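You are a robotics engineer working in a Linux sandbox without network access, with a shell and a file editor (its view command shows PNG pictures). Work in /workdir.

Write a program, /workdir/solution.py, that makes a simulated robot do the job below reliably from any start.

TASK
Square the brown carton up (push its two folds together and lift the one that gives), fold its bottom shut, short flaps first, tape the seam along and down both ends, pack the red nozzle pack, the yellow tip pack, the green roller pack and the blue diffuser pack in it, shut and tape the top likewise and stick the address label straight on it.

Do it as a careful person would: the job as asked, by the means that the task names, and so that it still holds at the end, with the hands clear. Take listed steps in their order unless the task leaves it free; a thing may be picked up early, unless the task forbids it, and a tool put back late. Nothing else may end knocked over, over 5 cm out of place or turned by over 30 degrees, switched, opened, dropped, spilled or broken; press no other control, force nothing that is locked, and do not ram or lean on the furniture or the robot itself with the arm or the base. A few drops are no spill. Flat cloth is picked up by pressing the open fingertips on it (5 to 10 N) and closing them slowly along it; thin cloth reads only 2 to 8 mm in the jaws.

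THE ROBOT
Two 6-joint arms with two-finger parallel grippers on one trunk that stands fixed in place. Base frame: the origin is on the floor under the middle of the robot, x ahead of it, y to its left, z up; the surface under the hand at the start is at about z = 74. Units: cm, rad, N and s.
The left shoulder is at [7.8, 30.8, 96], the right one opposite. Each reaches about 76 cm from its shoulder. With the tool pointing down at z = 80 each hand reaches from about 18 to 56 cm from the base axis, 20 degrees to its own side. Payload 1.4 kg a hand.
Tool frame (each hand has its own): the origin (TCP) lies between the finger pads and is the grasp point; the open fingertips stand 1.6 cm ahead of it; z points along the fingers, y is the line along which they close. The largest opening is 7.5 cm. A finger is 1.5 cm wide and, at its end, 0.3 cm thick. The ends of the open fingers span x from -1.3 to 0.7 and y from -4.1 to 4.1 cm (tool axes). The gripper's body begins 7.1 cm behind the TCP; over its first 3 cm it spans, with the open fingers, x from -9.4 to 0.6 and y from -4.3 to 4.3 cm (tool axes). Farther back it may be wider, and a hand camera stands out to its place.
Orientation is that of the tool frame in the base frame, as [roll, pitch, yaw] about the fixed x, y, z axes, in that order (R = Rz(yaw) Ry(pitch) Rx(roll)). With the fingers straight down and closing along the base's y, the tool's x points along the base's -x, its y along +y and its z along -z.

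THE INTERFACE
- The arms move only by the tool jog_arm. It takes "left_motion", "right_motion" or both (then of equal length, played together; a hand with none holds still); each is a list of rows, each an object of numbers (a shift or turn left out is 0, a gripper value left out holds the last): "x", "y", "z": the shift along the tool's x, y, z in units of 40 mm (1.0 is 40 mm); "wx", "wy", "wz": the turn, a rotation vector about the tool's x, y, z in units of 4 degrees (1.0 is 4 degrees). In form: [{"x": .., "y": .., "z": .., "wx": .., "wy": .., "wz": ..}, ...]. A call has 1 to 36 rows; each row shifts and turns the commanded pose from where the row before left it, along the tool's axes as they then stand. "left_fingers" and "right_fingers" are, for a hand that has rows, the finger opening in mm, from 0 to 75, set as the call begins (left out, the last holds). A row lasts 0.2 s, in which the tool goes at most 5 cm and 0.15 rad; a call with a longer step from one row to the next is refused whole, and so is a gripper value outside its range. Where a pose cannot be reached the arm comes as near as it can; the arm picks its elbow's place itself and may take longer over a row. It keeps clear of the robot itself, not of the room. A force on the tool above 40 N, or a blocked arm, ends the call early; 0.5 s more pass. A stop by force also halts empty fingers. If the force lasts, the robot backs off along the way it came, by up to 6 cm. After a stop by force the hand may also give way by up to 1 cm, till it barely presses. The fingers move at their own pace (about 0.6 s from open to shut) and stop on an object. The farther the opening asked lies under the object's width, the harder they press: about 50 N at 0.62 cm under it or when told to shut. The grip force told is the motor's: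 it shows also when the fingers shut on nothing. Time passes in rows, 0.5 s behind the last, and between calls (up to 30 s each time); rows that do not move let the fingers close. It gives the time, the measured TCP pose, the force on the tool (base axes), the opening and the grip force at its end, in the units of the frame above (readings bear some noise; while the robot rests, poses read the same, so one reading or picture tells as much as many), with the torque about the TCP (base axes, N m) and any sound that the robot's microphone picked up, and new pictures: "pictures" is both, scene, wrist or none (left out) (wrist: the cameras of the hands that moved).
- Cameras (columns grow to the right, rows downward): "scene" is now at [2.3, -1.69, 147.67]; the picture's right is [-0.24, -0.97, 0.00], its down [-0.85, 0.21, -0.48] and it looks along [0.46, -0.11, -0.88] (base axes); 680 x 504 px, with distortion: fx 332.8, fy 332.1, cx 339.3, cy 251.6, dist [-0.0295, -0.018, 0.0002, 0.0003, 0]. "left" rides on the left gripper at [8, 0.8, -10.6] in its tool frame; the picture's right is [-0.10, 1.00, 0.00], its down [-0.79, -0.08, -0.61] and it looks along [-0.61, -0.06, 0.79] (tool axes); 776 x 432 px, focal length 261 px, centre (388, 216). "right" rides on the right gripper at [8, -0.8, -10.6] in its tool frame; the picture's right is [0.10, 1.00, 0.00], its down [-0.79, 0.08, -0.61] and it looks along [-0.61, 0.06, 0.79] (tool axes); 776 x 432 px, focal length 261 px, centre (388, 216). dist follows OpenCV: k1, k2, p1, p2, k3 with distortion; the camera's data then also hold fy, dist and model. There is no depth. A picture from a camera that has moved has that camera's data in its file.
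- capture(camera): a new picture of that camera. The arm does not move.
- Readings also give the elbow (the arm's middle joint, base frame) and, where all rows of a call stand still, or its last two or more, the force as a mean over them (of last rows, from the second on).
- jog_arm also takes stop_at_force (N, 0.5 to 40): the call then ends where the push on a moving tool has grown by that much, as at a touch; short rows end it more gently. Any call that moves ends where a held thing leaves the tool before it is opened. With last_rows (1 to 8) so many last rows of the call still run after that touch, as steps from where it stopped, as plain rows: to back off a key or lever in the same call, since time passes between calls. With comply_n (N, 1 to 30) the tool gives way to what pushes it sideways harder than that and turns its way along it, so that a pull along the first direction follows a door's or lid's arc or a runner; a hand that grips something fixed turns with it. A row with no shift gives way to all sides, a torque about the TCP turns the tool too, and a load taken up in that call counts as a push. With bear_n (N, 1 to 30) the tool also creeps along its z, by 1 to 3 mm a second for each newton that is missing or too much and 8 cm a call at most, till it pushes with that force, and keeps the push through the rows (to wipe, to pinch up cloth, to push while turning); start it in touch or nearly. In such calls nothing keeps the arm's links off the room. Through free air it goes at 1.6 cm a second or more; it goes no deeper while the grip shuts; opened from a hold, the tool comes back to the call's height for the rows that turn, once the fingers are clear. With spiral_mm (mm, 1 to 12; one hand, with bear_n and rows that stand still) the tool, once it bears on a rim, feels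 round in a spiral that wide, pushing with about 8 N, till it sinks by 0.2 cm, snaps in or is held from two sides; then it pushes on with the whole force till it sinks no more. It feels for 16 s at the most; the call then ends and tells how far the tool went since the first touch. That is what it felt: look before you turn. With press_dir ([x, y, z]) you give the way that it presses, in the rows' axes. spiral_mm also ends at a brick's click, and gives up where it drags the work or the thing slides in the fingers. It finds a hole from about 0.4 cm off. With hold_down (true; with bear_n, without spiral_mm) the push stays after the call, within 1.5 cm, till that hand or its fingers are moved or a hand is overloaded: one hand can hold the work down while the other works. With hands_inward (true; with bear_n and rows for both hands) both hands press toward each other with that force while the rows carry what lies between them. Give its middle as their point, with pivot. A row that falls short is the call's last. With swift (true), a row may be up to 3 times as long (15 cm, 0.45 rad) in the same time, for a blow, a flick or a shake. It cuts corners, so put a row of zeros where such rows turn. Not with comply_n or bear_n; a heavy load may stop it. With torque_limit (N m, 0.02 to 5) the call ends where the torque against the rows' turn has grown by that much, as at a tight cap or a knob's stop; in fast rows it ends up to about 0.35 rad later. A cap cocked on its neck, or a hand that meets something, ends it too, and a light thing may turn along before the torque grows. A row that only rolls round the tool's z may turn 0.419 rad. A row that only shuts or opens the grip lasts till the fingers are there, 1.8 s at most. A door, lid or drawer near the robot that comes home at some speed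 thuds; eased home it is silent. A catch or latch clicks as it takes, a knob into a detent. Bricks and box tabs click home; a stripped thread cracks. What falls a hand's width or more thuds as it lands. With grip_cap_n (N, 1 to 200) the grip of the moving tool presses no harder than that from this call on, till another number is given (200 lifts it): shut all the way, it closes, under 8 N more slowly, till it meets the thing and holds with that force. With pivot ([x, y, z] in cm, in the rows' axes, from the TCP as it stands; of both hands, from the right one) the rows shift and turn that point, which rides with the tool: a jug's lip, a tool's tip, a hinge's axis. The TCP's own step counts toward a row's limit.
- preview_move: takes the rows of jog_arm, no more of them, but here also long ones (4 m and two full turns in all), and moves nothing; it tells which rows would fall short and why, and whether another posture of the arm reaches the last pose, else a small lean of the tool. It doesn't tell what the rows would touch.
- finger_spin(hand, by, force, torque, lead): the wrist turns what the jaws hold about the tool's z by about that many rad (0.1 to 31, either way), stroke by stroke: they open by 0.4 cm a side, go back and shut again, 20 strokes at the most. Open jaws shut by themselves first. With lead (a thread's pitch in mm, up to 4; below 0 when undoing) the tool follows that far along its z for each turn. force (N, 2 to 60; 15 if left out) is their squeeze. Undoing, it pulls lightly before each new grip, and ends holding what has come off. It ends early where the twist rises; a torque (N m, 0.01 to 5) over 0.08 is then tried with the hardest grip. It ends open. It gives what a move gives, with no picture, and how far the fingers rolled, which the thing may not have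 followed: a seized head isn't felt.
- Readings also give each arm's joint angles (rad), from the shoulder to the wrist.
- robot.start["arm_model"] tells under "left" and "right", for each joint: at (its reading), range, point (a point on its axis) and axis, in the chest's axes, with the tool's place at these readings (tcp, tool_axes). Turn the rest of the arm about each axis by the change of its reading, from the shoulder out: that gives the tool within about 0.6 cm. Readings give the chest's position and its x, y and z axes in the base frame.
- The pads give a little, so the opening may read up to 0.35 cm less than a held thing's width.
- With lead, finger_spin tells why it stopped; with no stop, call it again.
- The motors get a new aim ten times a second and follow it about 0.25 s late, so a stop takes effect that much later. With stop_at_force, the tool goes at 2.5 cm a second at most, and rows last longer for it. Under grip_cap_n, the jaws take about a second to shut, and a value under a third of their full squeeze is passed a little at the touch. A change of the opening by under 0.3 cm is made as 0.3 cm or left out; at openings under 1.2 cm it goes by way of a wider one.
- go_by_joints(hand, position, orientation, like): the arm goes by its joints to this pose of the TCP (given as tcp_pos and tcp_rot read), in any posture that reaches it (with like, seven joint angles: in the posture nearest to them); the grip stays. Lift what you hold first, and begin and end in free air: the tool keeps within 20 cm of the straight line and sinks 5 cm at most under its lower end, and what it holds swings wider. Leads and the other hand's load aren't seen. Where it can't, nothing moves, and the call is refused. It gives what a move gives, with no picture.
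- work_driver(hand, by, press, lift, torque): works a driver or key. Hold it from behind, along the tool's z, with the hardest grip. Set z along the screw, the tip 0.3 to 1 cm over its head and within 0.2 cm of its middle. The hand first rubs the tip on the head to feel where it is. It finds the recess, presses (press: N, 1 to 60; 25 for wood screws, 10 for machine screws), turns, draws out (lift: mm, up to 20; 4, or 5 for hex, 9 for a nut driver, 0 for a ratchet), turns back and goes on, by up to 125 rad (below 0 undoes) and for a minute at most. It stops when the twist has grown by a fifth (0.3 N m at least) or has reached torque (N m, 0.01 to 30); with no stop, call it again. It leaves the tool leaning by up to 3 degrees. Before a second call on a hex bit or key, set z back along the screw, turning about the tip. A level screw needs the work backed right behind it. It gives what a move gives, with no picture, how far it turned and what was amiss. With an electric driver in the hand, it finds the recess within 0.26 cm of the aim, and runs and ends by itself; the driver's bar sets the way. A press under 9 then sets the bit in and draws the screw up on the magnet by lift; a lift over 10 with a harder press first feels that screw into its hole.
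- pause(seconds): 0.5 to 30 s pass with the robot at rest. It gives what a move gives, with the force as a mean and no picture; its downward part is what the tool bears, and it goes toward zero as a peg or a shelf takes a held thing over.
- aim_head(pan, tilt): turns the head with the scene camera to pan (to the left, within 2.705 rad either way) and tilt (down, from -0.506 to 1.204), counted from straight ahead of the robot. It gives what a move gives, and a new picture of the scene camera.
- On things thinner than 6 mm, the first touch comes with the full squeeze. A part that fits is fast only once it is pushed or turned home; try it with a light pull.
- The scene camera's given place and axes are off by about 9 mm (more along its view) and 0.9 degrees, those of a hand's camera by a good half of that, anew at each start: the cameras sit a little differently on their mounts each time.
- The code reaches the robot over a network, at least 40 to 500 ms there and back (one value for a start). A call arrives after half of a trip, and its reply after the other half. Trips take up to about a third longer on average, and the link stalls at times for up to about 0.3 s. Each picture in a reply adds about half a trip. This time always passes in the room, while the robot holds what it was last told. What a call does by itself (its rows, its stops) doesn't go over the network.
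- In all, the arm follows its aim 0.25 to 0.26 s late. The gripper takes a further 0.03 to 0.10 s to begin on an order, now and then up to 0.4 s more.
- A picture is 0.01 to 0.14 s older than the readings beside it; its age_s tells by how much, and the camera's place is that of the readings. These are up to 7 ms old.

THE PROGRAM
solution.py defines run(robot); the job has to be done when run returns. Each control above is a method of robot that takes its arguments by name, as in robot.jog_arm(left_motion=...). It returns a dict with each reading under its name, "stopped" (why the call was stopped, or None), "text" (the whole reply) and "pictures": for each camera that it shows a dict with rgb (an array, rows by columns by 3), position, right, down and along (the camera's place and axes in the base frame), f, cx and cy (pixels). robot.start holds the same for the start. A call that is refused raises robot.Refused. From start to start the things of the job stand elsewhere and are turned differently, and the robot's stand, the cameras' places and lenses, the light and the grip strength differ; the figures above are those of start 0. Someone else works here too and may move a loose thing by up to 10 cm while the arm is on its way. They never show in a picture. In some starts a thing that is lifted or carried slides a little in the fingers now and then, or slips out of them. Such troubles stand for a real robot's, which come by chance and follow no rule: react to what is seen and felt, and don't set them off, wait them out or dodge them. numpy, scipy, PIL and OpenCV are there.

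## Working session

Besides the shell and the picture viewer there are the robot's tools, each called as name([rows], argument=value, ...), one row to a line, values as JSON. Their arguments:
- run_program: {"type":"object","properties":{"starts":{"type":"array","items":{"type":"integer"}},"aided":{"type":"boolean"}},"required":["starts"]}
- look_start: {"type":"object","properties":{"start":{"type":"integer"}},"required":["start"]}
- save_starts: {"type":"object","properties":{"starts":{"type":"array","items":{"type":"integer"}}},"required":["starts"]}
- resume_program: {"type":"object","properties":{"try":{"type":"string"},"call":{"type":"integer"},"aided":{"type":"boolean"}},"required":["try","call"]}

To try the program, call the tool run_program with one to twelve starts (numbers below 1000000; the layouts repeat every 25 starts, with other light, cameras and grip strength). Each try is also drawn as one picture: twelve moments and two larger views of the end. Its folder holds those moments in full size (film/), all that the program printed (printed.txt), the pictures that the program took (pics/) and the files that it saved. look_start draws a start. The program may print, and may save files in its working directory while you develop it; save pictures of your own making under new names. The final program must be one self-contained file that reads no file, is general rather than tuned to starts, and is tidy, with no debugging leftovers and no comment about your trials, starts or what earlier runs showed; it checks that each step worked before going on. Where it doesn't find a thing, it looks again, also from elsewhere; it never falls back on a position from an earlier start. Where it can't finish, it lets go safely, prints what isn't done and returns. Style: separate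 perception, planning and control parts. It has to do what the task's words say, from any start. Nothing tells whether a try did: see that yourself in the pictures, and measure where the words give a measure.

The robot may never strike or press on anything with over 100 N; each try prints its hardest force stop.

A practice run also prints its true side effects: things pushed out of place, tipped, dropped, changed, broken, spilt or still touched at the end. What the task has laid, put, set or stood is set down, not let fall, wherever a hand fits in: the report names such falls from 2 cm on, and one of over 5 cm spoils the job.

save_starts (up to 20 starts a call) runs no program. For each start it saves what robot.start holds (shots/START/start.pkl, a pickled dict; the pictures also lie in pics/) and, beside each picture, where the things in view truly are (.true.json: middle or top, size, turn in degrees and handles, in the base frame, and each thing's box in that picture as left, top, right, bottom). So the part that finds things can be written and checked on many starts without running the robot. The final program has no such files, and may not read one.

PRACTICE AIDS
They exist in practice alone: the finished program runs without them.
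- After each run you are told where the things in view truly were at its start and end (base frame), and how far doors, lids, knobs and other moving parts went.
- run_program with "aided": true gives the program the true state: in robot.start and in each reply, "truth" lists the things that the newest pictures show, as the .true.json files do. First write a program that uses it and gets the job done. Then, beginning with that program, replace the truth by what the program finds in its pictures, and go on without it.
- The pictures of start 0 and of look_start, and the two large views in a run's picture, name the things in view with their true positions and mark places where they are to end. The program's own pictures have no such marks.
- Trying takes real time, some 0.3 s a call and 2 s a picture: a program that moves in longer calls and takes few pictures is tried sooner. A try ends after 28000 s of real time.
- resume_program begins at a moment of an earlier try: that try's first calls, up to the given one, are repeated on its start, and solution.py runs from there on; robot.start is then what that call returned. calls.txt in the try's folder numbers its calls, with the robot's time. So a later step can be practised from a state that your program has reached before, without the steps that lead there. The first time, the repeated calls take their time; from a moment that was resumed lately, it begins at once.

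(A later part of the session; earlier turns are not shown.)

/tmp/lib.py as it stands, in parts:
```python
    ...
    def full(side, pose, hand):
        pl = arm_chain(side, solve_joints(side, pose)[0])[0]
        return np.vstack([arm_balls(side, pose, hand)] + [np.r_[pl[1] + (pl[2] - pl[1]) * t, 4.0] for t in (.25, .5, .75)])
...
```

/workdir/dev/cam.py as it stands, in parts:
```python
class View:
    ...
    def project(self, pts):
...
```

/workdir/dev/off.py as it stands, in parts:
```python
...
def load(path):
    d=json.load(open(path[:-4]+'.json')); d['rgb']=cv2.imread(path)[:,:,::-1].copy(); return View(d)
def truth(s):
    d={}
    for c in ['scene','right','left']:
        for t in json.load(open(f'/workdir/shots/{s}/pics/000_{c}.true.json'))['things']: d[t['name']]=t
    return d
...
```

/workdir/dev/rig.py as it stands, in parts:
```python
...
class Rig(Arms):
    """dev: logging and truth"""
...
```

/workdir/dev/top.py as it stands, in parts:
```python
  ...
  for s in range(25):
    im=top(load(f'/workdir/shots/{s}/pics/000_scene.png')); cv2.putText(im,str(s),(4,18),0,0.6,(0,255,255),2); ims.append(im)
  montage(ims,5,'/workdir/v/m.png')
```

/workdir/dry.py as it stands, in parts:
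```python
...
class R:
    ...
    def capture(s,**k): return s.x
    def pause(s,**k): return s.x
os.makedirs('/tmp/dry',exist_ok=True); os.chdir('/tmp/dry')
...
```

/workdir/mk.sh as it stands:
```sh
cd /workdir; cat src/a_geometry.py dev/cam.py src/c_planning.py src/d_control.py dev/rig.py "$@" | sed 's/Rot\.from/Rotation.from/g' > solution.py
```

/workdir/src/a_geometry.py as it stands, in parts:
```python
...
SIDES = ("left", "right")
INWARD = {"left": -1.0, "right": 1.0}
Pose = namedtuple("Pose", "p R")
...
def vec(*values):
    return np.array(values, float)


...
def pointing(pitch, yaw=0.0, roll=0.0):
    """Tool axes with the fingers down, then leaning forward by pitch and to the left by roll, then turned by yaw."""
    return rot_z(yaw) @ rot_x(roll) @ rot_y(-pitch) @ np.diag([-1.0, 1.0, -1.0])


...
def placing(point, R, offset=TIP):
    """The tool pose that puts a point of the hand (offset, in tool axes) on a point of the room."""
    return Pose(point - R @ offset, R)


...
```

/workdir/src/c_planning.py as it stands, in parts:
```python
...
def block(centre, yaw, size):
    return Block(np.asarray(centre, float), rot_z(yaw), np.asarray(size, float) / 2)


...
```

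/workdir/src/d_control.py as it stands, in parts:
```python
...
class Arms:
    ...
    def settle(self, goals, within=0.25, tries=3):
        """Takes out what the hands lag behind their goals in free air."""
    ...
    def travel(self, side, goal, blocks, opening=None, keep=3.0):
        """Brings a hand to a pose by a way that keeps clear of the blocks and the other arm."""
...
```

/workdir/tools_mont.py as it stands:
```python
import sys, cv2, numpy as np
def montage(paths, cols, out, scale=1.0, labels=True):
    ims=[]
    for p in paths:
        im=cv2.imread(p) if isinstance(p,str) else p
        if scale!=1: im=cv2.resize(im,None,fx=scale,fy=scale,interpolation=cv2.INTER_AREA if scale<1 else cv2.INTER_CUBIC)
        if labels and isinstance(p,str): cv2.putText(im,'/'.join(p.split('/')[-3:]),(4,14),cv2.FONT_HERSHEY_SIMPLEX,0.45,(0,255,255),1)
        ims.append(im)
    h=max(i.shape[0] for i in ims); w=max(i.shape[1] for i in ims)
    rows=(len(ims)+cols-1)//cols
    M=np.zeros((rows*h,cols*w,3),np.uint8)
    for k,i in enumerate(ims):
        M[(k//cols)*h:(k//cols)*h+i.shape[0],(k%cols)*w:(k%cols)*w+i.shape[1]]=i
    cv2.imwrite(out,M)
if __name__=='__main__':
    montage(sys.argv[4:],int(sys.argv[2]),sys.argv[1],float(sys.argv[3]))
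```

```bash
cd /workdir && cat dev/e10.py dev/e11.py dev/p5.py; grep -n "def move_pack" -A32 dev/ctl0.py
```

```text
def run(robot):
    r = Rig(robot)
    r.note(robot.start); r.snap()
    r.quiet=True
    GAP=0.5
    OL=A(0,0.3,1.6); OR=A(0,-GAP/2-0.3,1.6)
    tipof=lambda s: r.pose(s)[0]+r.pose(s)[1]@(OL if s=='left' else OR)
    c = r.T['brown carton']; C0=A(*c['centre']); C0[2]=74; Rc=rot_z(c['yaw']+90)
    W=lambda x,y,z: C0+Rc@A(x,y,z)
    RL=lambda roll: Rc@rot_z(25)@rot([1,0,0],-roll)@pitched(0,0); RR=Rc@rot_z(-25)@rot([1,0,0],40)@pitched(0,0)
    L=lambda p,roll=28: tip(p,RL(roll),OL); Rt=lambda p: tip(p,RR,OR)
    travel(r,left=L(W(-0.5,13.3,6)), right=Rt(W(-0.5,-29,6)), grip=dict(left=0,right=GAP*10))
    r.go(left=L(W(-.5,13.3,2)), right=Rt(W(-.5,-29,2)), step=1.5)
    r.go(left=L(W(-.5,13.3,-1.3)), right=Rt(W(-.5,-29,-1.3)), step=0.5)
    zl=tipof('left')[2]-74; zr=tipof('right')[2]-74
    r.go(left=L(W(-.5,13.3,zl+.4)), right=Rt(W(-.5,-29,zr+.3)), step=1.5)
    r.go(left=L(W(-.5,10.8,zl+.2)), right=Rt(W(-.5,-25.3,zr+.1)), step=1.0)
    a,c=tipof('left'),tipof('right')
    a[2]=74+zl; c[2]=74+zr
    d=Rc@A(0,1,0)
    def show(tag,cc):
        x=r.snap(show=False); t=r.T['brown carton']
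        print('  #',r.n,tag,'lw',r.T['left wall']['now'],r.T['back wall']['now'],'tilt',t['tilt'],Rc.T@(A(*t['centre'])-C0),t['yaw'],'L',Rc.T@(tipof('left')-a),r.last['left_contact_force'],'R',Rc.T@(tipof('right')-cc),r.last['right_contact_force'],r.last['stopped'])
    for F,up in ((4,0),(7,1.5),(10,3),(13,4),(16,4.5),(19,4.5)):
        cc=c+UP*up
        r.go(left=loaded('left',L(a),[(a,d*F*0.7+UP*7)]),right=loaded('right',Rt(cc),[(cc,-d*F+UP*(F*up/37+(up==0)*2))]), step=0.8,turn=2)
        show(F,cc)
        if r.T['left wall']['now']>10 or r.last['stopped']: break
    def arc(th,rad=15):
        t=math.radians(th); return c+d*(15-rad*math.cos(t))+UP*(rad*math.sin(t)-0.5)
    def at(th,F,down=0):
        cc=arc(th); return loaded('right',Rt(cc),[(cc,unit(cc-a)*F+UP*down)])
    r.go(left=loaded('left',L(a),[(a,d*3+UP*7)]),right=[at(20,7),at(30,5)],step=1,turn=3); show(30,arc(30))
    r.go(left=[loaded('left',L(a,k),[(a,d*2+UP*6)]) for k in (28,32,36,40)],right=[at(t,3) for t in (40,50,60,70)],step=1.2,turn=3); show(70,arc(70))
    r.go(left=[loaded('left',L(a,k),[(a,d*2+UP*6)]) for k in (44,48,50)],right=[at(t,2) for t in (80,90,100)],step=1.2,turn=3); show(100,arc(100))
    r.go(right=[at(t,1.5,1) for t in (110,)],step=1.2,turn=3); show(110,arc(110))
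    r.go(left=[L(a+d*k+UP*0.4,50) for k in (2,5,7)],right=[at(t,0.5,2) for t in (117,125,133)],step=1.2,turn=3); show(133,arc(133))
    r.go(right=[at(t,0,1) for t in (125,115,105)],step=1.2,turn=3); show(105,arc(105))
    r.go(right=[Rt(arc(95,15.3)),Rt(arc(85,15.5)),Rt(arc(75,16)),Rt(arc(70,19))],step=1.2,turn=3); show(0,arc(70,19))
def run(robot):
    r = Rig(robot)
    r.note(robot.start); r.snap()
    r.quiet=True
    GAP=0.5
    OL=A(0,0.3,1.6); OR=A(0,-GAP/2-0.3,1.6)
    tipof=lambda s: r.pose(s)[0]+r.pose(s)[1]@(OL if s=='left' else OR)
    C0=A(45,-0.4,74); Rc=rot_z(-13); d=Rc@A(0,1,0)
    RL=lambda roll: Rc@rot_z(25)@rot([1,0,0],-roll)@pitched(0,0); RR=Rc@rot_z(-25)@rot([1,0,0],40)@pitched(0,0)
    L=lambda p,roll=28: tip(p,RL(roll),OL); Rt=lambda p: tip(p,RR,OR)
    a=C0+Rc@A(-0.6,12.2,-0.2); c=C0+Rc@A(-0.5,-25.6,-0.1)
    def show(tag,cc):
        x=r.snap(show=False); t=r.T['brown carton']
        print('  #',r.n,tag,'lw',r.T['left wall']['now'],'tilt',t['tilt'],Rc.T@(A(*t['centre'])-C0),t['yaw'],'R',Rc.T@(tipof('right')-cc),r.last['right_contact_force'],r.last['stopped'])
    def arc(th,rad=15):
        t=math.radians(th); return c+d*(15-rad*math.cos(t))+UP*(rad*math.sin(t)-0.5)
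    def at(th,F,down=0):
        cc=arc(th); return loaded('right',Rt(cc),[(cc,unit(cc-a)*F+UP*down)])
    def back(top):
        r.go(right=[at(t,0,1) for t in range(top-8,104,-8)],step=1.2,turn=3)
        r.go(right=[Rt(arc(t,15.3)) for t in (100,90,80,70,60)],step=1.2,turn=3); show('rest',arc(60))
    def again(top):
        r.go(left=L(a+d*0.5,45),right=Rt(arc(60)),step=2)
        r.go(right=[at(t,2) for t in (70,80,90,100)]+[at(110,1.5,1)],step=1.2,turn=3)
        ts=list(range(118,top+1,8))
        r.go(left=[L(a+d*(t-110)*0.33+UP*0.4,50) for t in ts],right=[at(t,0.5,2) for t in ts],step=1.2,turn=3); show(top,arc(top))
    robot.pause(seconds=20); show('held',arc(133))
    back(133)
    again(142); back(142)
    again(150); back(150)
    robot.pause(seconds=20); show('later',arc(60))
def run(robot):
    r = Rig(robot); r.note(robot.start); r.quiet=True
    move_pack(r,'blue diffuser pack',(56,45,0))
    move_pack(r,'red nozzle pack',(46,45,0))
    move_pack(r,'green roller pack',(36,45,0))
    move_pack(r,'yellow tip pack',(56,34,0))
    c = r.T['brown carton']; C0=A(*c['centre']); C0[2]=74; Rc=rot_z(c['yaw']+90)
    R=pitched(5,0)
    p=C0+Rc@A(0,-7.5,1)
    r.quiet=False
    travel(r,left=(A(35,35,95),pitched(10,0)),right=tip(p+UP*6,R),grip=dict(right=75))
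    r.go(right=tip(p-UP*1.2,R),step=1)
    r.go(right=tip(A(44,-6,73.8),pitched(5,6)),step=1.5)
    r.go(right=tip(r.pose('right')[0]+UP*6,R),step=1.5)
    r.snap()
196:def move_pack(r, name, xy, side='left'):
197-    t = r.T[name]; p = A(*t['centre']); p[2] = 76.4
198-    R, pitch = pack_R(side, p, t['yaw'], A(xy[0], xy[1], 76.4), xy[2], 'green' in name)
199-    travel(r, grip={side: 75}, **{side: (p + UP * 7, R)})
200-    r.go(step=2, **{side: (p + UP * 3.5, R)}); settle(r, **{side: (p + UP * 3.5, R)})
201-    r.go(step=1, **{side: r.shift(side, (0, 0, -3.5))})
202-    r.go(grip={side: 0}, hold=4, opts=dict(grip_cap_n=15), **{side: r.cmd[side]})
203-    r.go(step=2, **{side: (p + UP * 7, R)})
204-    q = A(xy[0], xy[1], 76.4); R2 = pitched(pitch, xy[2])
205-    travel(r, **{side: (q + UP * 7, R2)})
206-    r.go(step=1.2, **{side: (q - UP * 0.3, R2)})
207-    r.go(grip={side: 75}, hold=2, opts=dict(grip_cap_n=200), **{side: r.cmd[side]})
208-    r.go(step=2, **{side: (q + UP * 7, R2)})
209-
210-
211-def sq(side, psi, rho, cam=1):
212-    m = MIRROR[side]; d = rot([0, 1, 0], -psi) @ A(0, 0, -1); s = A(0, m, 0); l = math.radians(rho)
213-    return tool_axes(d * math.cos(l) + s * math.sin(l), (-s * math.cos(l) + d * math.sin(l)) * cam)
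214-
215-
216-def clamp1(s, centre, yaw, turn, hold, gap=0.0, F=0.0):
217-    psi, rho, cam = hold
218-    n = rot_z(yaw) @ A(0, -MIRROR[s], 0)
219-    p = centre + n * (11.35 + gap)
220-    return loaded(s, tip(p, rot_z(yaw) @ sq(s, psi - turn, rho, cam), (-0.7 if cam > 0 else -0.5 * cam, 0, 1.6)), [(p, n * F)])
221-
222-
223-def clamp(centre, yaw, turn, holds, gap=0.0, F=0.0):
224-    return {s: clamp1(s, centre, yaw, turn, holds[s], gap, F) for s in MIRROR}
225-
226-
227-def plan_holds(path):
228-    holds = {}
```

```bash
cd /workdir && cat > dev/e31.py <<'E'
def run(robot):
    r = Rig(robot); low = [block((70, 0, 78), 0, (100, 200, 12))]
    park = {'left': Pose(vec(20, 50, 98), pointing(10, 55)), 'right': Pose(vec(20, -50, 98), pointing(10, -55))}
    for s in SIDES: r.travel(s, park[s], low, 0.0)
    out = []
    def keep(tag, x):
        out.append((tag, dict(x), dict(r.reply, pictures=None)))
    for pan, tilt in ((0.75, 1.1), (-0.75, 1.1), (0, 0.65), (0, 1.2), (0, 1.0)):
        x = robot.aim_head(pan=pan, tilt=tilt); r.reply = x; keep('head', x)
    for a, b in (((40, 90, 0), (44, 8, 88)), ((65, 40, 0), (48, 9, 88)), ((25, 0, 50), (42, 8, 88)), ((60, 0, 45), (48, 9, 88))):
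        goal = {s: placing(vec(b[0], -INWARD[s] * b[1] - 4, b[2]), pointing(a[0], INWARD[s] * a[1], INWARD[s] * a[2])) for s in SIDES}
        for s in SIDES: r.travel(s, goal[s], low)
        r.settle(goal)
        for cam in ('scene', 'left', 'right'): keep(cam, robot.capture(camera=cam))
    pickle.dump(out, open('cal.pkl', 'wb'))
E
./mk.sh dev/e31.py; sed -i 's/    def pause(s,\*\*k): return s.x/    def pause(s,**k): return s.x\n    def aim_head(s,**k): return s.x/' dry.py; ./dry.py 5 2>&1 | tail
```

```text
(no output)
```

run_program(starts=[0,3,9,12,16,21], aided=true)

```text
start 0: the program ran to its end; ended at 57 s after 30 calls; force stops 0; side effects: none; picture: runs/073_start0/film.png
truly, at the start (base frame, cm): brown carton middle [43.6, -23.1, 74.2], turned -72.0 degrees; red nozzle pack middle [43.4, -3.7, 75.5], turned 99.0 degrees; brown carton inside top [39.4, -24.6, 81.8], turned -72.0 degrees; yellow tip pack middle [39.0, 8.3, 75.4], turned -92.0 degrees; green roller pack middle [61.9, 4.9, 75.6], turned 133.0 degrees; blue diffuser pack middle [54.4, 15.4, 75.5], turned 33.0 degrees; address label middle [73.7, -6.7, 81.5], turned -87.0 degrees; brown carton left bottom flap middle [34.4, -22.5, 74.8], turned to 0.0 degrees (shut 90.0, open 0.0); brown carton front bottom flap middle [35.2, -25.9, 74.2], turned to 0.0 degrees (shut 90.0, open 0.0); brown carton left wall middle [42.5, -19.8, 74.8], turned to 2.0 degrees (shut 90.0, open 0.0); brown carton back bottom flap middle [39.9, -40.2, 75.1], turned to 0.0 degrees (shut 90.0, open 0.0); brown carton left top flap middle [50.6, -17.1, 74.8], turned to 0.0 degrees (shut 90.0, open 0.0); brown carton front top flap middle [52.0, -20.4, 74.2], turned to 0.0 degrees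 (shut 90.0, open 0.0); brown carton back wall middle [48.3, -37.4, 75.1], turned to 178.0 degrees (shut 90.0, open 0.0); brown carton back top flap middle [56.7, -34.6, 75.1], turned to 0.0 degrees (shut 90.0, open 0.0)
truly, at the end (base frame, cm): red nozzle pack middle [43.4, -3.7, 75.5], turned 99.0 degrees; brown carton inside top [39.4, -24.6, 81.8], turned -72.0 degrees; yellow tip pack middle [39.0, 8.3, 75.4], turned -92.0 degrees; green roller pack middle [61.9, 4.9, 75.6], turned 133.0 degrees; blue diffuser pack middle [54.4, 15.4, 75.5], turned 33.0 degrees; address label middle [73.7, -6.7, 81.5], turned -87.0 degrees; brown carton left top flap middle [50.6, -17.1, 74.8], turned to 0.0 degrees (shut 90.0, open 0.0); brown carton left wall middle [42.5, -19.8, 74.8], turned to 2.0 degrees (shut 90.0, open 0.0); brown carton front top flap middle [52.0, -20.4, 74.2], turned to 0.0 degrees (shut 90.0, open 0.0); brown carton left bottom flap middle [34.4, -22.5, 74.8], turned to 0.0 degrees (shut 90.0, open 0.0); brown carton front bottom flap middle [35.2, -25.9, 74.2], turned to 0.0 degrees (shut 90.0, open 0.0); brown carton back top flap middle [56.7, -34.6, 75.1], turned to 0.0 degrees (shut 90.0, open 0.0); brown carton back wall middle [48.3, -37.4, 75.1], turned to 178.0 degrees (shut 90.0, open 0.0); brown carton back bottom flap middle [39.9, -40.2, 75.1], turned to 0.0 degrees (shut 90.0, open 0.0); label feeder middle [76.3, -6.6, 77.7], turned -87.0 degrees
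truly, parts that move: brown carton left bottom flap turns from 90 (shut) to 0 (open) degrees: 0 at the start, 0 to 0 on the way, 0 at the end; brown carton front bottom flap turns from 90 (shut) to 0 (open) degrees: 0 at the start, 0 to 0 on the way, 0 at the end; brown carton left wall turns from 90 (shut) to 0 (open) degrees: 2 at the start, 2 to 2 on the way, 2 at the end; brown carton back bottom flap turns from 90 (shut) to 0 (open) degrees: 0 at the start, 0 to 0 on the way, 0 at the end; brown carton left top flap turns from 90 (shut) to 0 (open) degrees: 0 at the start, 0 to 0 on the way, 0 at the end; brown carton front top flap turns from 90 (shut) to 0 (open) degrees: 0 at the start, 0 to 0 on the way, 0 at the end; brown carton back wall turns from 90 (shut) to 0 (open) degrees: 178 at the start, 178 to 178 on the way, 178 at the end; brown carton back top flap turns from 90 (shut) to 0 (open) degrees: 0 at the start, 0 to 0 on the way, 0 at the end

start 3: the program ran to its end; ended at 57 s after 28 calls; force stops 0; side effects: none; picture: runs/073_start3/film.png
truly, at the start (base frame, cm): brown carton middle [38.7, -19.5, 74.2], turned -80.0 degrees; red nozzle pack middle [55.0, -3.6, 75.5], turned 16.0 degrees; brown carton inside top [34.3, -20.3, 81.8], turned -80.0 degrees; yellow tip pack middle [34.5, -1.4, 75.4], turned 147.0 degrees; green roller pack middle [42.4, -2.2, 75.6], turned 8.0 degrees; blue diffuser pack middle [45.7, 17.2, 75.5], turned 76.0 degrees; address label middle [66.6, 5.0, 81.5], turned -67.0 degrees; brown carton left wall middle [38.0, -16.0, 74.8], turned to 2.0 degrees (shut 90.0, open 0.0); brown carton left bottom flap middle [29.7, -17.6, 74.8], turned to 0.0 degrees (shut 90.0, open 0.0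); brown carton front bottom flap middle [29.9, -21.1, 74.2], turned to 0.0 degrees (shut 90.0, open 0.0); brown carton left top flap middle [46.4, -14.5, 74.8], turned to 0.0 degrees (shut 90.0, open 0.0); brown carton front top flap middle [47.4, -17.9, 74.2], turned to 0.0 degrees (shut 90.0, open 0.0); brown carton back wall middle [41.4, -34.2, 75.1], turned to 178.0 degrees (shut 90.0, open 0.0); brown carton back bottom flap middle [32.6, -35.8, 75.1], turned to 0.0 degrees (shut 90.0, open 0.0); brown carton back top flap middle [50.1, -32.6, 75.1], turned to 0.0 degrees (shut 90.0, open 0.0)
truly, at the end (base frame, cm): red nozzle pack middle [55.0, -3.6, 75.5], turned 16.0 degrees; brown carton inside top [34.3, -20.3, 81.8], turned -80.0 degrees; yellow tip pack middle [34.5, -1.4, 75.4], turned 147.0 degrees; green roller pack middle [42.4, -2.2, 75.6], turned 8.0 degrees; blue diffuser pack middle [45.7, 17.2, 75.5], turned 76.0 degrees; address label middle [66.6, 5.0, 81.5], turned -67.0 degrees; brown carton left top flap middle [46.4, -14.5, 74.8], turned to 0.0 degrees (shut 90.0, open 0.0); brown carton front top flap middle [47.4, -17.9, 74.2], turned to 0.0 degrees (shut 90.0, open 0.0); brown carton left wall middle [38.0, -16.0, 74.8], turned to 2.0 degrees (shut 90.0, open 0.0); brown carton left bottom flap middle [29.7, -17.6, 74.8], turned to 0.0 degrees (shut 90.0, open 0.0); brown carton back top flap middle [50.1, -32.6, 75.1], turned to 0.0 degrees (shut 90.0, open 0.0); brown carton front bottom flap middle [29.9, -21.1, 74.2], turned to 0.0 degrees (shut 90.0, open 0.0); brown carton back wall middle [41.4, -34.2, 75.1], turned to 178.0 degrees (shut 90.0, open 0.0); label feeder middle [69.0, 6.0, 77.7], turned -67.0 degrees; brown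 carton back bottom flap middle [32.6, -35.8, 75.1], turned to 0.0 degrees (shut 90.0, open 0.0)
truly, parts that move: brown carton left wall turns from 90 (shut) to 0 (open) degrees: 2 at the start, 2 to 2 on the way, 2 at the end; brown carton left bottom flap turns from 90 (shut) to 0 (open) degrees: 0 at the start, 0 to 0 on the way, 0 at the end; brown carton front bottom flap turns from 90 (shut) to 0 (open) degrees: 0 at the start, 0 to 0 on the way, 0 at the end; brown carton left top flap turns from 90 (shut) to 0 (open) degrees: 0 at the start, 0 to 0 on the way, 0 at the end; brown carton front top flap turns from 90 (shut) to 0 (open) degrees: 0 at the start, 0 to 0 on the way, 0 at the end; brown carton back wall turns from 90 (shut) to 0 (open) degrees: 178 at the start, 178 to 178 on the way, 178 at the end; brown carton back bottom flap turns from 90 (shut) to 0 (open) degrees: 0 at the start, 0 to 0 on the way, 0 at the end; brown carton back top flap turns from 90 (shut) to 0 (open) degrees: 0 at the start, 0 to 0 on the way, 0 at the end

start 9: the program ran to its end; ended at 62 s after 30 calls; force stops 0; side effects: none; picture: runs/073_start9/film.png
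truly, at the start (base frame, cm): brown carton middle [49.3, -23.9, 74.2], turned -88.0 degrees; red nozzle pack middle [42.9, -2.6, 75.5], turned 29.0 degrees; brown carton inside top [44.8, -24.0, 81.8], turned -88.0 degrees; yellow tip pack middle [59.0, -1.7, 75.4], turned -5.0 degrees; green roller pack middle [70.2, -3.0, 75.6], turned 174.0 degrees; blue diffuser pack middle [42.8, 22.8, 75.5], turned 62.0 degrees; address label middle [58.0, 14.9, 81.5], turned -103.0 degrees; brown carton left bottom flap middle [40.7, -20.6, 74.8], turned to 0.0 degrees (shut 90.0, open 0.0); brown carton front bottom flap middle [40.4, -24.2, 74.2], turned to 0.0 degrees (shut 90.0, open 0.0); brown carton left wall middle [49.2, -20.4, 74.8], turned to 2.0 degrees (shut 90.0, open 0.0); brown carton back bottom flap middle [40.8, -39.1, 75.1], turned to 0.0 degrees (shut 90.0, open 0.0); brown carton left top flap middle [57.7, -20.1, 74.8], turned to 0.0 degrees (shut 90.0, open 0.0); brown carton front top flap middle [58.1, -23.6, 74.2], turned to 0.0 degrees (shut 90.0, open 0.0); brown carton back wall middle [49.7, -38.9, 75.1], turned to 178.0 degrees (shut 90.0, open 0.0); brown carton back top flap middle [58.6, -38.6, 75.1], turned to 0.0 degrees (shut 90.0, open 0.0)
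truly, at the end (base frame, cm): red nozzle pack middle [42.9, -2.6, 75.5], turned 29.0 degrees; brown carton inside top [44.8, -24.0, 81.8], turned -88.0 degrees; yellow tip pack middle [59.0, -1.7, 75.4], turned -5.0 degrees; green roller pack middle [70.2, -3.0, 75.6], turned 174.0 degrees; address label middle [58.0, 14.9, 81.5], turned -103.0 degrees; brown carton left wall middle [49.2, -20.4, 74.8], turned to 2.0 degrees (shut 90.0, open 0.0); brown carton left bottom flap middle [40.7, -20.6, 74.8], turned to 0.0 degrees (shut 90.0, open 0.0); brown carton front bottom flap middle [40.4, -24.2, 74.2], turned to 0.0 degrees (shut 90.0, open 0.0); brown carton left top flap middle [57.7, -20.1, 74.8], turned to 0.0 degrees (shut 90.0, open 0.0); brown carton front top flap middle [58.1, -23.6, 74.2], turned to 0.0 degrees (shut 90.0, open 0.0); label feeder middle [60.6, 14.3, 77.7], turned -103.0 degrees; brown carton back wall middle [49.7, -38.9, 75.1], turned to 178.0 degrees (shut 90.0, open 0.0); brown carton back bottom flap middle [40.8, -39.1, 75.1], turned to 0.0 degrees (shut 90.0, open 0.0); brown carton back top flap middle [58.6, -38.6, 75.1], turned to 0.0 degrees (shut 90.0, open 0.0)
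truly, parts that move: brown carton left bottom flap turns from 90 (shut) to 0 (open) degrees: 0 at the start, 0 to 0 on the way, 0 at the end; brown carton front bottom flap turns from 90 (shut) to 0 (open) degrees: 0 at the start, 0 to 0 on the way, 0 at the end; brown carton left wall turns from 90 (shut) to 0 (open) degrees: 2 at the start, 2 to 2 on the way, 2 at the end; brown carton back bottom flap turns from 90 (shut) to 0 (open) degrees: 0 at the start, 0 to 0 on the way, 0 at the end; brown carton left top flap turns from 90 (shut) to 0 (open) degrees: 0 at the start, 0 to 0 on the way, 0 at the end; brown carton front top flap turns from 90 (shut) to 0 (open) degrees: 0 at the start, 0 to 0 on the way, 0 at the end; brown carton back wall turns from 90 (shut) to 0 (open) degrees: 178 at the start, 178 to 178 on the way, 178 at the end; brown carton back top flap turns from 90 (shut) to 0 (open) degrees: 0 at the start, 0 to 0 on the way, 0 at the end

start 12: the program ran to its end; ended at 55 s after 29 calls; force stops 0; side effects: none; picture: runs/073_start12/film.png
truly, at the start (base frame, cm): brown carton middle [51.0, -14.9, 74.2], turned -57.0 degrees; red nozzle pack middle [40.6, 9.5, 75.5], turned -18.0 degrees; brown carton inside top [47.2, -17.3, 81.8], turned -57.0 degrees; yellow tip pack middle [44.2, 27.4, 75.4], turned 108.0 degrees; green roller pack middle [53.9, 24.8, 75.6], turned 6.0 degrees; blue diffuser pack middle [53.6, 9.7, 75.5], turned 81.0 degrees; address label middle [74.3, 3.9, 81.5], turned -77.0 degrees; brown carton left bottom flap middle [42.0, -16.5, 74.8], turned to 0.0 degrees (shut 90.0, open 0.0); brown carton front bottom flap middle [43.5, -19.7, 74.2], turned to 0.0 degrees (shut 90.0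, open 0.0); brown carton left wall middle [49.1, -12.0, 74.8], turned to 2.0 degrees (shut 90.0, open 0.0); brown carton left top flap middle [56.3, -7.4, 74.8], turned to 0.0 degrees (shut 90.0, open 0.0); brown carton front top flap middle [58.5, -10.1, 74.2], turned to 0.0 degrees (shut 90.0, open 0.0); brown carton back bottom flap middle [51.6, -32.3, 75.1], turned to 0.0 degrees (shut 90.0, open 0.0); brown carton back wall middle [59.1, -27.6, 75.1], turned to 178.0 degrees (shut 90.0, open 0.0); brown carton back top flap middle [66.6, -22.8, 75.1], turned to 0.0 degrees (shut 90.0, open 0.0)
truly, at the end (base frame, cm): brown carton middle [51.0, -14.9, 74.2], turned -57.0 degrees; red nozzle pack middle [40.6, 9.5, 75.5], turned -18.0 degrees; brown carton inside top [47.2, -17.3, 81.8], turned -57.0 degrees; green roller pack middle [53.9, 24.8, 75.6], turned 6.0 degrees; blue diffuser pack middle [53.6, 9.7, 75.5], turned 81.0 degrees; address label middle [74.3, 3.9, 81.5], turned -77.0 degrees; brown carton left wall middle [49.1, -12.0, 74.8], turned to 2.0 degrees (shut 90.0, open 0.0); brown carton left bottom flap middle [42.0, -16.5, 74.8], turned to 0.0 degrees (shut 90.0, open 0.0); brown carton front bottom flap middle [43.5, -19.7, 74.2], turned to 0.0 degrees (shut 90.0, open 0.0); brown carton left top flap middle [56.3, -7.4, 74.8], turned to 0.0 degrees (shut 90.0, open 0.0); brown carton front top flap middle [58.5, -10.1, 74.2], turned to 0.0 degrees (shut 90.0, open 0.0); brown carton back wall middle [59.1, -27.6, 75.1], turned to 178.0 degrees (shut 90.0, open 0.0); brown carton back bottom flap middle [51.6, -32.3, 75.1], turned to 0.0 degrees (shut 90.0, open 0.0); brown carton back top flap middle [66.6, -22.8, 75.1], turned to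 0.0 degrees (shut 90.0, open 0.0); label feeder middle [76.8, 4.5, 77.7], turned -77.0 degrees
truly, parts that move: brown carton left bottom flap turns from 90 (shut) to 0 (open) degrees: 0 at the start, 0 to 0 on the way, 0 at the end; brown carton front bottom flap turns from 90 (shut) to 0 (open) degrees: 0 at the start, 0 to 0 on the way, 0 at the end; brown carton left wall turns from 90 (shut) to 0 (open) degrees: 2 at the start, 2 to 2 on the way, 2 at the end; brown carton left top flap turns from 90 (shut) to 0 (open) degrees: 0 at the start, 0 to 0 on the way, 0 at the end; brown carton front top flap turns from 90 (shut) to 0 (open) degrees: 0 at the start, 0 to 0 on the way, 0 at the end; brown carton back bottom flap turns from 90 (shut) to 0 (open) degrees: 0 at the start, 0 to 0 on the way, 0 at the end; brown carton back wall turns from 90 (shut) to 0 (open) degrees: 178 at the start, 178 to 178 on the way, 178 at the end; brown carton back top flap turns from 90 (shut) to 0 (open) degrees: 0 at the start, 0 to 0 on the way, 0 at the end

start 16: the program ran to its end; ended at 56 s after 28 calls; force stops 0; side effects: none; picture: runs/073_start16/film.png
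truly, at the start (base frame, cm): brown carton middle [48.9, -17.7, 74.2], turned -69.0 degrees; red nozzle pack middle [50.1, 3.7, 75.5], turned 108.0 degrees; brown carton inside top [44.7, -19.3, 81.8], turned -69.0 degrees; yellow tip pack middle [44.4, 15.4, 75.4], turned -96.0 degrees; green roller pack middle [68.2, 2.2, 75.6], turned -80.0 degrees; blue diffuser pack middle [55.7, 16.4, 75.5], turned 139.0 degrees; address label middle [67.0, 20.6, 81.5], turned -104.0 degrees; brown carton left bottom flap middle [39.7, -17.4, 74.8], turned to 0.0 degrees (shut 90.0, open 0.0); brown carton front bottom flap middle [40.6, -20.9, 74.2], turned to 0.0 degrees (shut 90.0, open 0.0); brown carton left wall middle [47.6, -14.4, 74.8], turned to 2.0 degrees (shut 90.0, open 0.0); brown carton left top flap middle [55.6, -11.4, 74.8], turned to 0.0 degrees (shut 90.0, open 0.0); brown carton back bottom flap middle [45.8, -34.9, 75.1], turned to 0.0 degrees (shut 90.0, open 0.0); brown carton front top flap middle [57.2, -14.6, 74.2], turned to 0.0 degrees (shut 90.0, open 0.0); label feeder middle [69.5, 20.0, 77.7], turned -104.0 degrees; brown carton back wall middle [54.2, -31.8, 75.1], turned to 178.0 degrees (shut 90.0, open 0.0); brown carton back top flap middle [62.5, -28.6, 75.1], turned to 0.0 degrees (shut 90.0, open 0.0)
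truly, at the end (base frame, cm): brown carton middle [48.9, -17.7, 74.2], turned -69.0 degrees; red nozzle pack middle [50.1, 3.7, 75.5], turned 108.0 degrees; brown carton inside top [44.7, -19.3, 81.8], turned -69.0 degrees; yellow tip pack middle [44.4, 15.4, 75.4], turned -96.0 degrees; green roller pack middle [68.2, 2.2, 75.6], turned -80.0 degrees; blue diffuser pack middle [55.7, 16.4, 75.5], turned 139.0 degrees; address label middle [67.0, 20.6, 81.5], turned -104.0 degrees; brown carton left wall middle [47.6, -14.4, 74.8], turned to 2.0 degrees (shut 90.0, open 0.0); brown carton left bottom flap middle [39.7, -17.4, 74.8], turned to 0.0 degrees (shut 90.0, open 0.0); brown carton left top flap middle [55.6, -11.4, 74.8], turned to 0.0 degrees (shut 90.0, open 0.0); brown carton front bottom flap middle [40.6, -20.9, 74.2], turned to 0.0 degrees (shut 90.0, open 0.0); brown carton front top flap middle [57.2, -14.6, 74.2], turned to 0.0 degrees (shut 90.0, open 0.0); brown carton back wall middle [54.2, -31.8, 75.1], turned to 178.0 degrees (shut 90.0, open 0.0); brown carton back bottom flap middle [45.8, -34.9, 75.1], turned to 0.0 degrees (shut 90.0, open 0.0); brown carton back top flap middle [62.5, -28.6, 75.1], turned to 0.0 degrees (shut 90.0, open 0.0); label feeder middle [69.5, 20.0, 77.7], turned -104.0 degrees
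truly, parts that move: brown carton left bottom flap turns from 90 (shut) to 0 (open) degrees: 0 at the start, 0 to 0 on the way, 0 at the end; brown carton front bottom flap turns from 90 (shut) to 0 (open) degrees: 0 at the start, 0 to 0 on the way, 0 at the end; brown carton left wall turns from 90 (shut) to 0 (open) degrees: 2 at the start, 2 to 2 on the way, 2 at the end; brown carton left top flap turns from 90 (shut) to 0 (open) degrees: 0 at the start, 0 to 0 on the way, 0 at the end; brown carton back bottom flap turns from 90 (shut) to 0 (open) degrees: 0 at the start, 0 to 0 on the way, 0 at the end; brown carton front top flap turns from 90 (shut) to 0 (open) degrees: 0 at the start, 0 to 0 on the way, 0 at the end; brown carton back wall turns from 90 (shut) to 0 (open) degrees: 178 at the start, 178 to 178 on the way, 178 at the end; brown carton back top flap turns from 90 (shut) to 0 (open) degrees: 0 at the start, 0 to 0 on the way, 0 at the end

start 21: the program ran to its end; ended at 48 s after 28 calls; force stops 0; side effects: none; picture: runs/073_start21/film.png
truly, at the start (base frame, cm): brown carton middle [46.5, -22.5, 74.2], turned -90.0 degrees; red nozzle pack middle [39.3, -2.3, 75.5], turned 34.0 degrees; brown carton inside top [42.0, -22.5, 81.8], turned -90.0 degrees; yellow tip pack middle [62.8, -7.9, 75.4], turned -168.0 degrees; green roller pack middle [42.2, 18.9, 75.6], turned -144.0 degrees; blue diffuser pack middle [52.8, 14.6, 75.5], turned 102.0 degrees; address label middle [64.0, 3.0, 81.5], turned -90.0 degrees; brown carton front bottom flap middle [37.6, -22.5, 74.2], turned to 0.0 degrees (shut 90.0, open 0.0); brown carton left bottom flap middle [38.0, -19.0, 74.8], turned to 0.0 degrees (shut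 90.0, open 0.0); brown carton back bottom flap middle [37.6, -37.5, 75.1], turned to 0.0 degrees (shut 90.0, open 0.0); brown carton left wall middle [46.5, -19.0, 74.8], turned to 2.0 degrees (shut 90.0, open 0.0); brown carton back wall middle [46.5, -37.5, 75.1], turned to 178.0 degrees (shut 90.0, open 0.0); brown carton left top flap middle [55.0, -19.0, 74.8], turned to 0.0 degrees (shut 90.0, open 0.0); brown carton front top flap middle [55.4, -22.5, 74.2], turned to 0.0 degrees (shut 90.0, open 0.0); brown carton back top flap middle [55.4, -37.5, 75.1], turned to 0.0 degrees (shut 90.0, open 0.0)
truly, at the end (base frame, cm): red nozzle pack middle [39.3, -2.3, 75.5], turned 34.0 degrees; brown carton inside top [42.0, -22.5, 81.8], turned -90.0 degrees; yellow tip pack middle [62.8, -7.9, 75.4], turned -168.0 degrees; green roller pack middle [42.2, 18.9, 75.6], turned -144.0 degrees; blue diffuser pack middle [52.8, 14.6, 75.5], turned 102.0 degrees; address label middle [64.0, 3.0, 81.5], turned -90.0 degrees; brown carton left wall middle [46.5, -19.0, 74.8], turned to 2.0 degrees (shut 90.0, open 0.0); brown carton left top flap middle [55.0, -19.0, 74.8], turned to 0.0 degrees (shut 90.0, open 0.0); brown carton left bottom flap middle [38.0, -19.0, 74.8], turned to 0.0 degrees (shut 90.0, open 0.0); brown carton front top flap middle [55.4, -22.5, 74.2], turned to 0.0 degrees (shut 90.0, open 0.0); brown carton front bottom flap middle [37.6, -22.5, 74.2], turned to 0.0 degrees (shut 90.0, open 0.0); label feeder middle [66.6, 3.0, 77.7], turned -90.0 degrees; brown carton back wall middle [46.5, -37.5, 75.1], turned to 178.0 degrees (shut 90.0, open 0.0); brown carton back top flap middle [55.4, -37.5, 75.1], turned to 0.0 degrees (shut 90.0, open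 0.0); brown carton back bottom flap middle [37.6, -37.5, 75.1], turned to 0.0 degrees (shut 90.0, open 0.0)
truly, parts that move: brown carton front bottom flap turns from 90 (shut) to 0 (open) degrees: 0 at the start, 0 to 0 on the way, 0 at the end; brown carton left bottom flap turns from 90 (shut) to 0 (open) degrees: 0 at the start, 0 to 0 on the way, 0 at the end; brown carton back bottom flap turns from 90 (shut) to 0 (open) degrees: 0 at the start, 0 to 0 on the way, 0 at the end; brown carton left wall turns from 90 (shut) to 0 (open) degrees: 2 at the start, 2 to 2 on the way, 2 at the end; brown carton back wall turns from 90 (shut) to 0 (open) degrees: 178 at the start, 178 to 178 on the way, 178 at the end; brown carton left top flap turns from 90 (shut) to 0 (open) degrees: 0 at the start, 0 to 0 on the way, 0 at the end; brown carton front top flap turns from 90 (shut) to 0 (open) degrees: 0 at the start, 0 to 0 on the way, 0 at the end; brown carton back top flap turns from 90 (shut) to 0 (open) degrees: 0 at the start, 0 to 0 on the way, 0 at the end
```

```bash
cd /workdir; ls -la --time-style=full-iso runs/07[3-8]*/cal.pkl
```

```text
-rw-r--r-- 1 agent agent 17385453 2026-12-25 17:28:14.432994396 +0000 runs/073_start0/cal.pkl
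-rw-r--r-- 1 agent agent 17383794 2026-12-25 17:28:13.092994340 +0000 runs/073_start12/cal.pkl
-rw-r--r-- 1 agent agent 17385641 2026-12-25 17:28:37.512995370 +0000 runs/073_start16/cal.pkl
-rw-r--r-- 1 agent agent 17386766 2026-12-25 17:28:35.772995296 +0000 runs/073_start21/cal.pkl
-rw-r--r-- 1 agent agent 17386129 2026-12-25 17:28:14.728994409 +0000 runs/073_start3/cal.pkl
-rw-r--r-- 1 agent agent 17384272 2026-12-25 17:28:15.788994453 +0000 runs/073_start9/cal.pkl
```

```bash
cd /workdir && python3 - <<'E'
import pickle,sys,cv2,numpy as np
from tools_mont import montage
D=pickle.load(open('runs/073_start12/cal.pkl','rb'))
ims=[]
for tag,x,r in D:
    if tag in('head','scene'):
        p=x['pictures']['scene']; ims.append(cv2.resize(p['rgb'][:,:,::-1],None,fx=.68,fy=.68,interpolation=cv2.INTER_AREA))
        if tag=='head': print(x['head pan, tilt'],p['position'],p['along'],p['right'],p['age_s'],x['time_s'],x['chest position'],x['chest axes'])
montage(ims,3,'v/m.png')
E
```

```text
[0.749, 1.101] [  0.44   4.69 147.46] [ 0.3315  0.308  -0.8917] [ 0.6807 -0.7326  0.    ] 0.034 9.1 [-0.01, -0.01, 95.99] [[1.0, 0.0, 0.0], [0.0, 1.0, 0.0], [0.0, 0.0, 1.0]]
[-0.75, 1.101] [  0.43  -4.69 147.46] [ 0.3309 -0.3088 -0.8917] [-0.6822 -0.7312  0.    ] 0.043 11.5 [-0.01, -0.01, 95.99] [[1.0, 0.0, 0.0], [0.0, 1.0, 0.0], [0.0, 0.0, 1.0]]
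[0.0, 0.651] [  5.09  -0.   151.26] [ 7.955e-01 -6.000e-04 -6.060e-01] [-7.e-04 -1.e+00  0.e+00] 0.044 13.4 [-0.01, -0.01, 95.99] [[1.0, 0.0, 0.0], [0.0, 1.0, 0.0], [0.0, 0.0, 1.0]]
[0.0, 1.199] [  1.46  -0.   146.83] [ 3.630e-01 -2.000e-04 -9.318e-01] [-6.e-04 -1.e+00  0.e+00] 0.035 15.2 [-0.01, -0.01, 95.99] [[1.0, 0.0, 0.0], [0.0, 1.0, 0.0], [0.0, 0.0, 1.0]]
[0.0, 1.002] [  3.05  -0.   148.19] [ 5.392e-01 -3.000e-04 -8.422e-01] [-6.e-04 -1.e+00  0.e+00] 0.034 16.7 [-0.01, -0.01, 95.99] [[1.0, 0.0, 0.0], [0.0, 1.0, 0.0], [0.0, 0.0, 1.0]]
```

View /workdir/v/m.png

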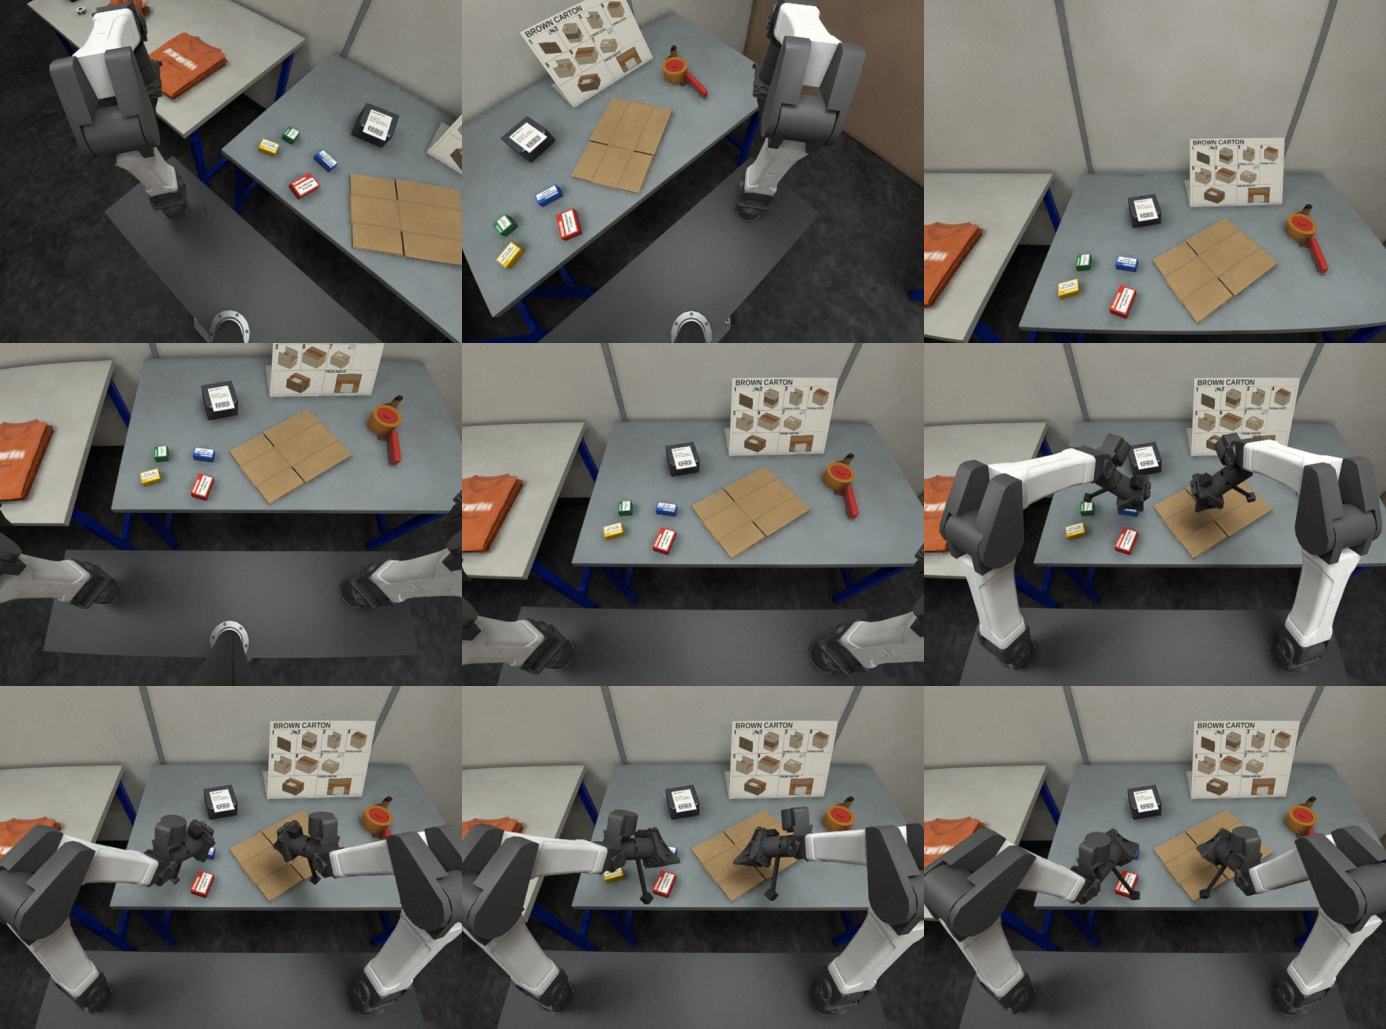

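```bash
cd /workdir && cat > dev/col.py <<'E'
from off import *
import matplotlib; matplotlib.use('Agg'); import matplotlib.pyplot as plt
fig,ax=plt.subplots(2,2,figsize=(14,11))
U=[];tab=[]
for s in range(25):
    v=load(f'/workdir/shots/{s}/pics/000_scene.png'); T=truth(s)
    im=cv2.GaussianBlur(v.rgb.astype(np.float32),(0,0),0.7)+4
    X,Y=np.meshgrid(np.arange(42,72,.4),np.arange(-50,25,.4)); p=v.project(np.stack([X,Y,0*X+74],-1)).astype(np.float32)
    c=cv2.remap(im,p[...,0],p[...,1],cv2.INTER_LINEAR).reshape(-1,3); c=c[c[:,1]>4]
    L=np.log(c); m=(c[:,1]>70)&(c[:,1]<170)&(c[:,0]<c[:,2]*1.15)&(c[:,0]>c[:,2]*.7)
    t=np.median(L[m],0); tab.append(np.exp(t)); L=L-t
    U.append(np.column_stack([L[:,0]-L[:,1],L[:,2]-L[:,1],L[:,1],c]))
print(np.array(tab).round(0).T)
U=np.vstack(U); col=np.clip(U[:,3:]/255,0,1)
ax[0,0].scatter(U[::2,0],U[::2,1],c=col[::2],s=1); ax[0,0].set_xlim(-1.5,2.2); ax[0,0].set_ylim(-2,1.2); ax[0,0].grid()
ax[0,1].scatter(U[::2,0]-U[::2,1],U[::2,2],c=col[::2],s=1); ax[0,1].grid(); ax[0,1].set_xlim(-2,3)
ax[1,0].hist2d(U[:,0],U[:,1],bins=200,range=[[-.5,1],[-1.2,.4]],norm=matplotlib.colors.LogNorm()); ax[1,0].grid()
ax[1,1].hist2d(U[:,0]-U[:,1],U[:,2],bins=200,range=[[-.5,2],[-2,1]],norm=matplotlib.colors.LogNorm()); ax[1,1].grid()
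plt.tight_layout(); plt.savefig('/workdir/v/m.png',dpi=80)
E
cd dev && python3 col.py
```

```text
Traceback (most recent call last):
  File "/workdir/dev/col.py", line 2, in <module>
    import matplotlib; matplotlib.use('Agg'); import matplotlib.pyplot as plt
    ^^^^^^^^^^^^^^^^^
ModuleNotFoundError: No module named 'matplotlib'
```

```bash
cd /workdir/dev && python3 - <<'E'
s=open('col.py').read().split('\n')
s=[l for l in s if 'matplotlib' not in l and 'plt.' not in l and not l.startswith('ax[')]
s.append('''
def sc(x,y,xr,yr,n=640):
    im=np.full((n,n,3),255,np.uint8); i=((x-xr[0])/(xr[1]-xr[0])*n).astype(int); j=((yr[1]-y)/(yr[1]-yr[0])*n).astype(int); ok=(i>=0)&(i<n)&(j>=0)&(j<n)
    im[j[ok],i[ok]]=(col[ok][:,::-1]*235).astype(np.uint8)
    for a in np.arange(np.ceil(xr[0]*2)/2,xr[1],.5): k=int((a-xr[0])/(xr[1]-xr[0])*n); im[::4,k]=0; cv2.putText(im,str(a),(k+2,n-4),0,.4,(0,0,0))
    for a in np.arange(np.ceil(yr[0]*2)/2+.5,yr[1],.5): k=int((yr[1]-a)/(yr[1]-yr[0])*n); im[k,::4]=0; cv2.putText(im,str(a),(2,k-2),0,.4,(0,0,0))
    return im
cv2.imwrite('/workdir/v/m.png',np.hstack([sc(U[:,0],U[:,1],(-1.5,2.2),(-2,1.2)),sc(U[:,0]-U[:,1],U[:,2],(-2,3),(-2.2,1.2))]))
''')
open('col.py','w').write('\n'.join(s))
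E
python3 col.py
```

```text
[[145. 154. 144. 118. 123. 124. 123. 145. 148. 115. 104. 126. 119. 122. 123. 111. 127. 149. 156. 141. 125. 143. 128. 140. 125.]
 [144. 155. 140. 121. 125. 125. 127. 154. 149. 118. 103. 132. 126. 121. 127. 111. 134. 149. 155. 147. 122. 139. 131. 145. 126.]
 [137. 153. 131. 123. 118. 124. 128. 155. 144. 119.  98. 130. 126. 116. 127. 109. 130. 140. 148. 146. 121. 134. 127. 146. 126.]]
```

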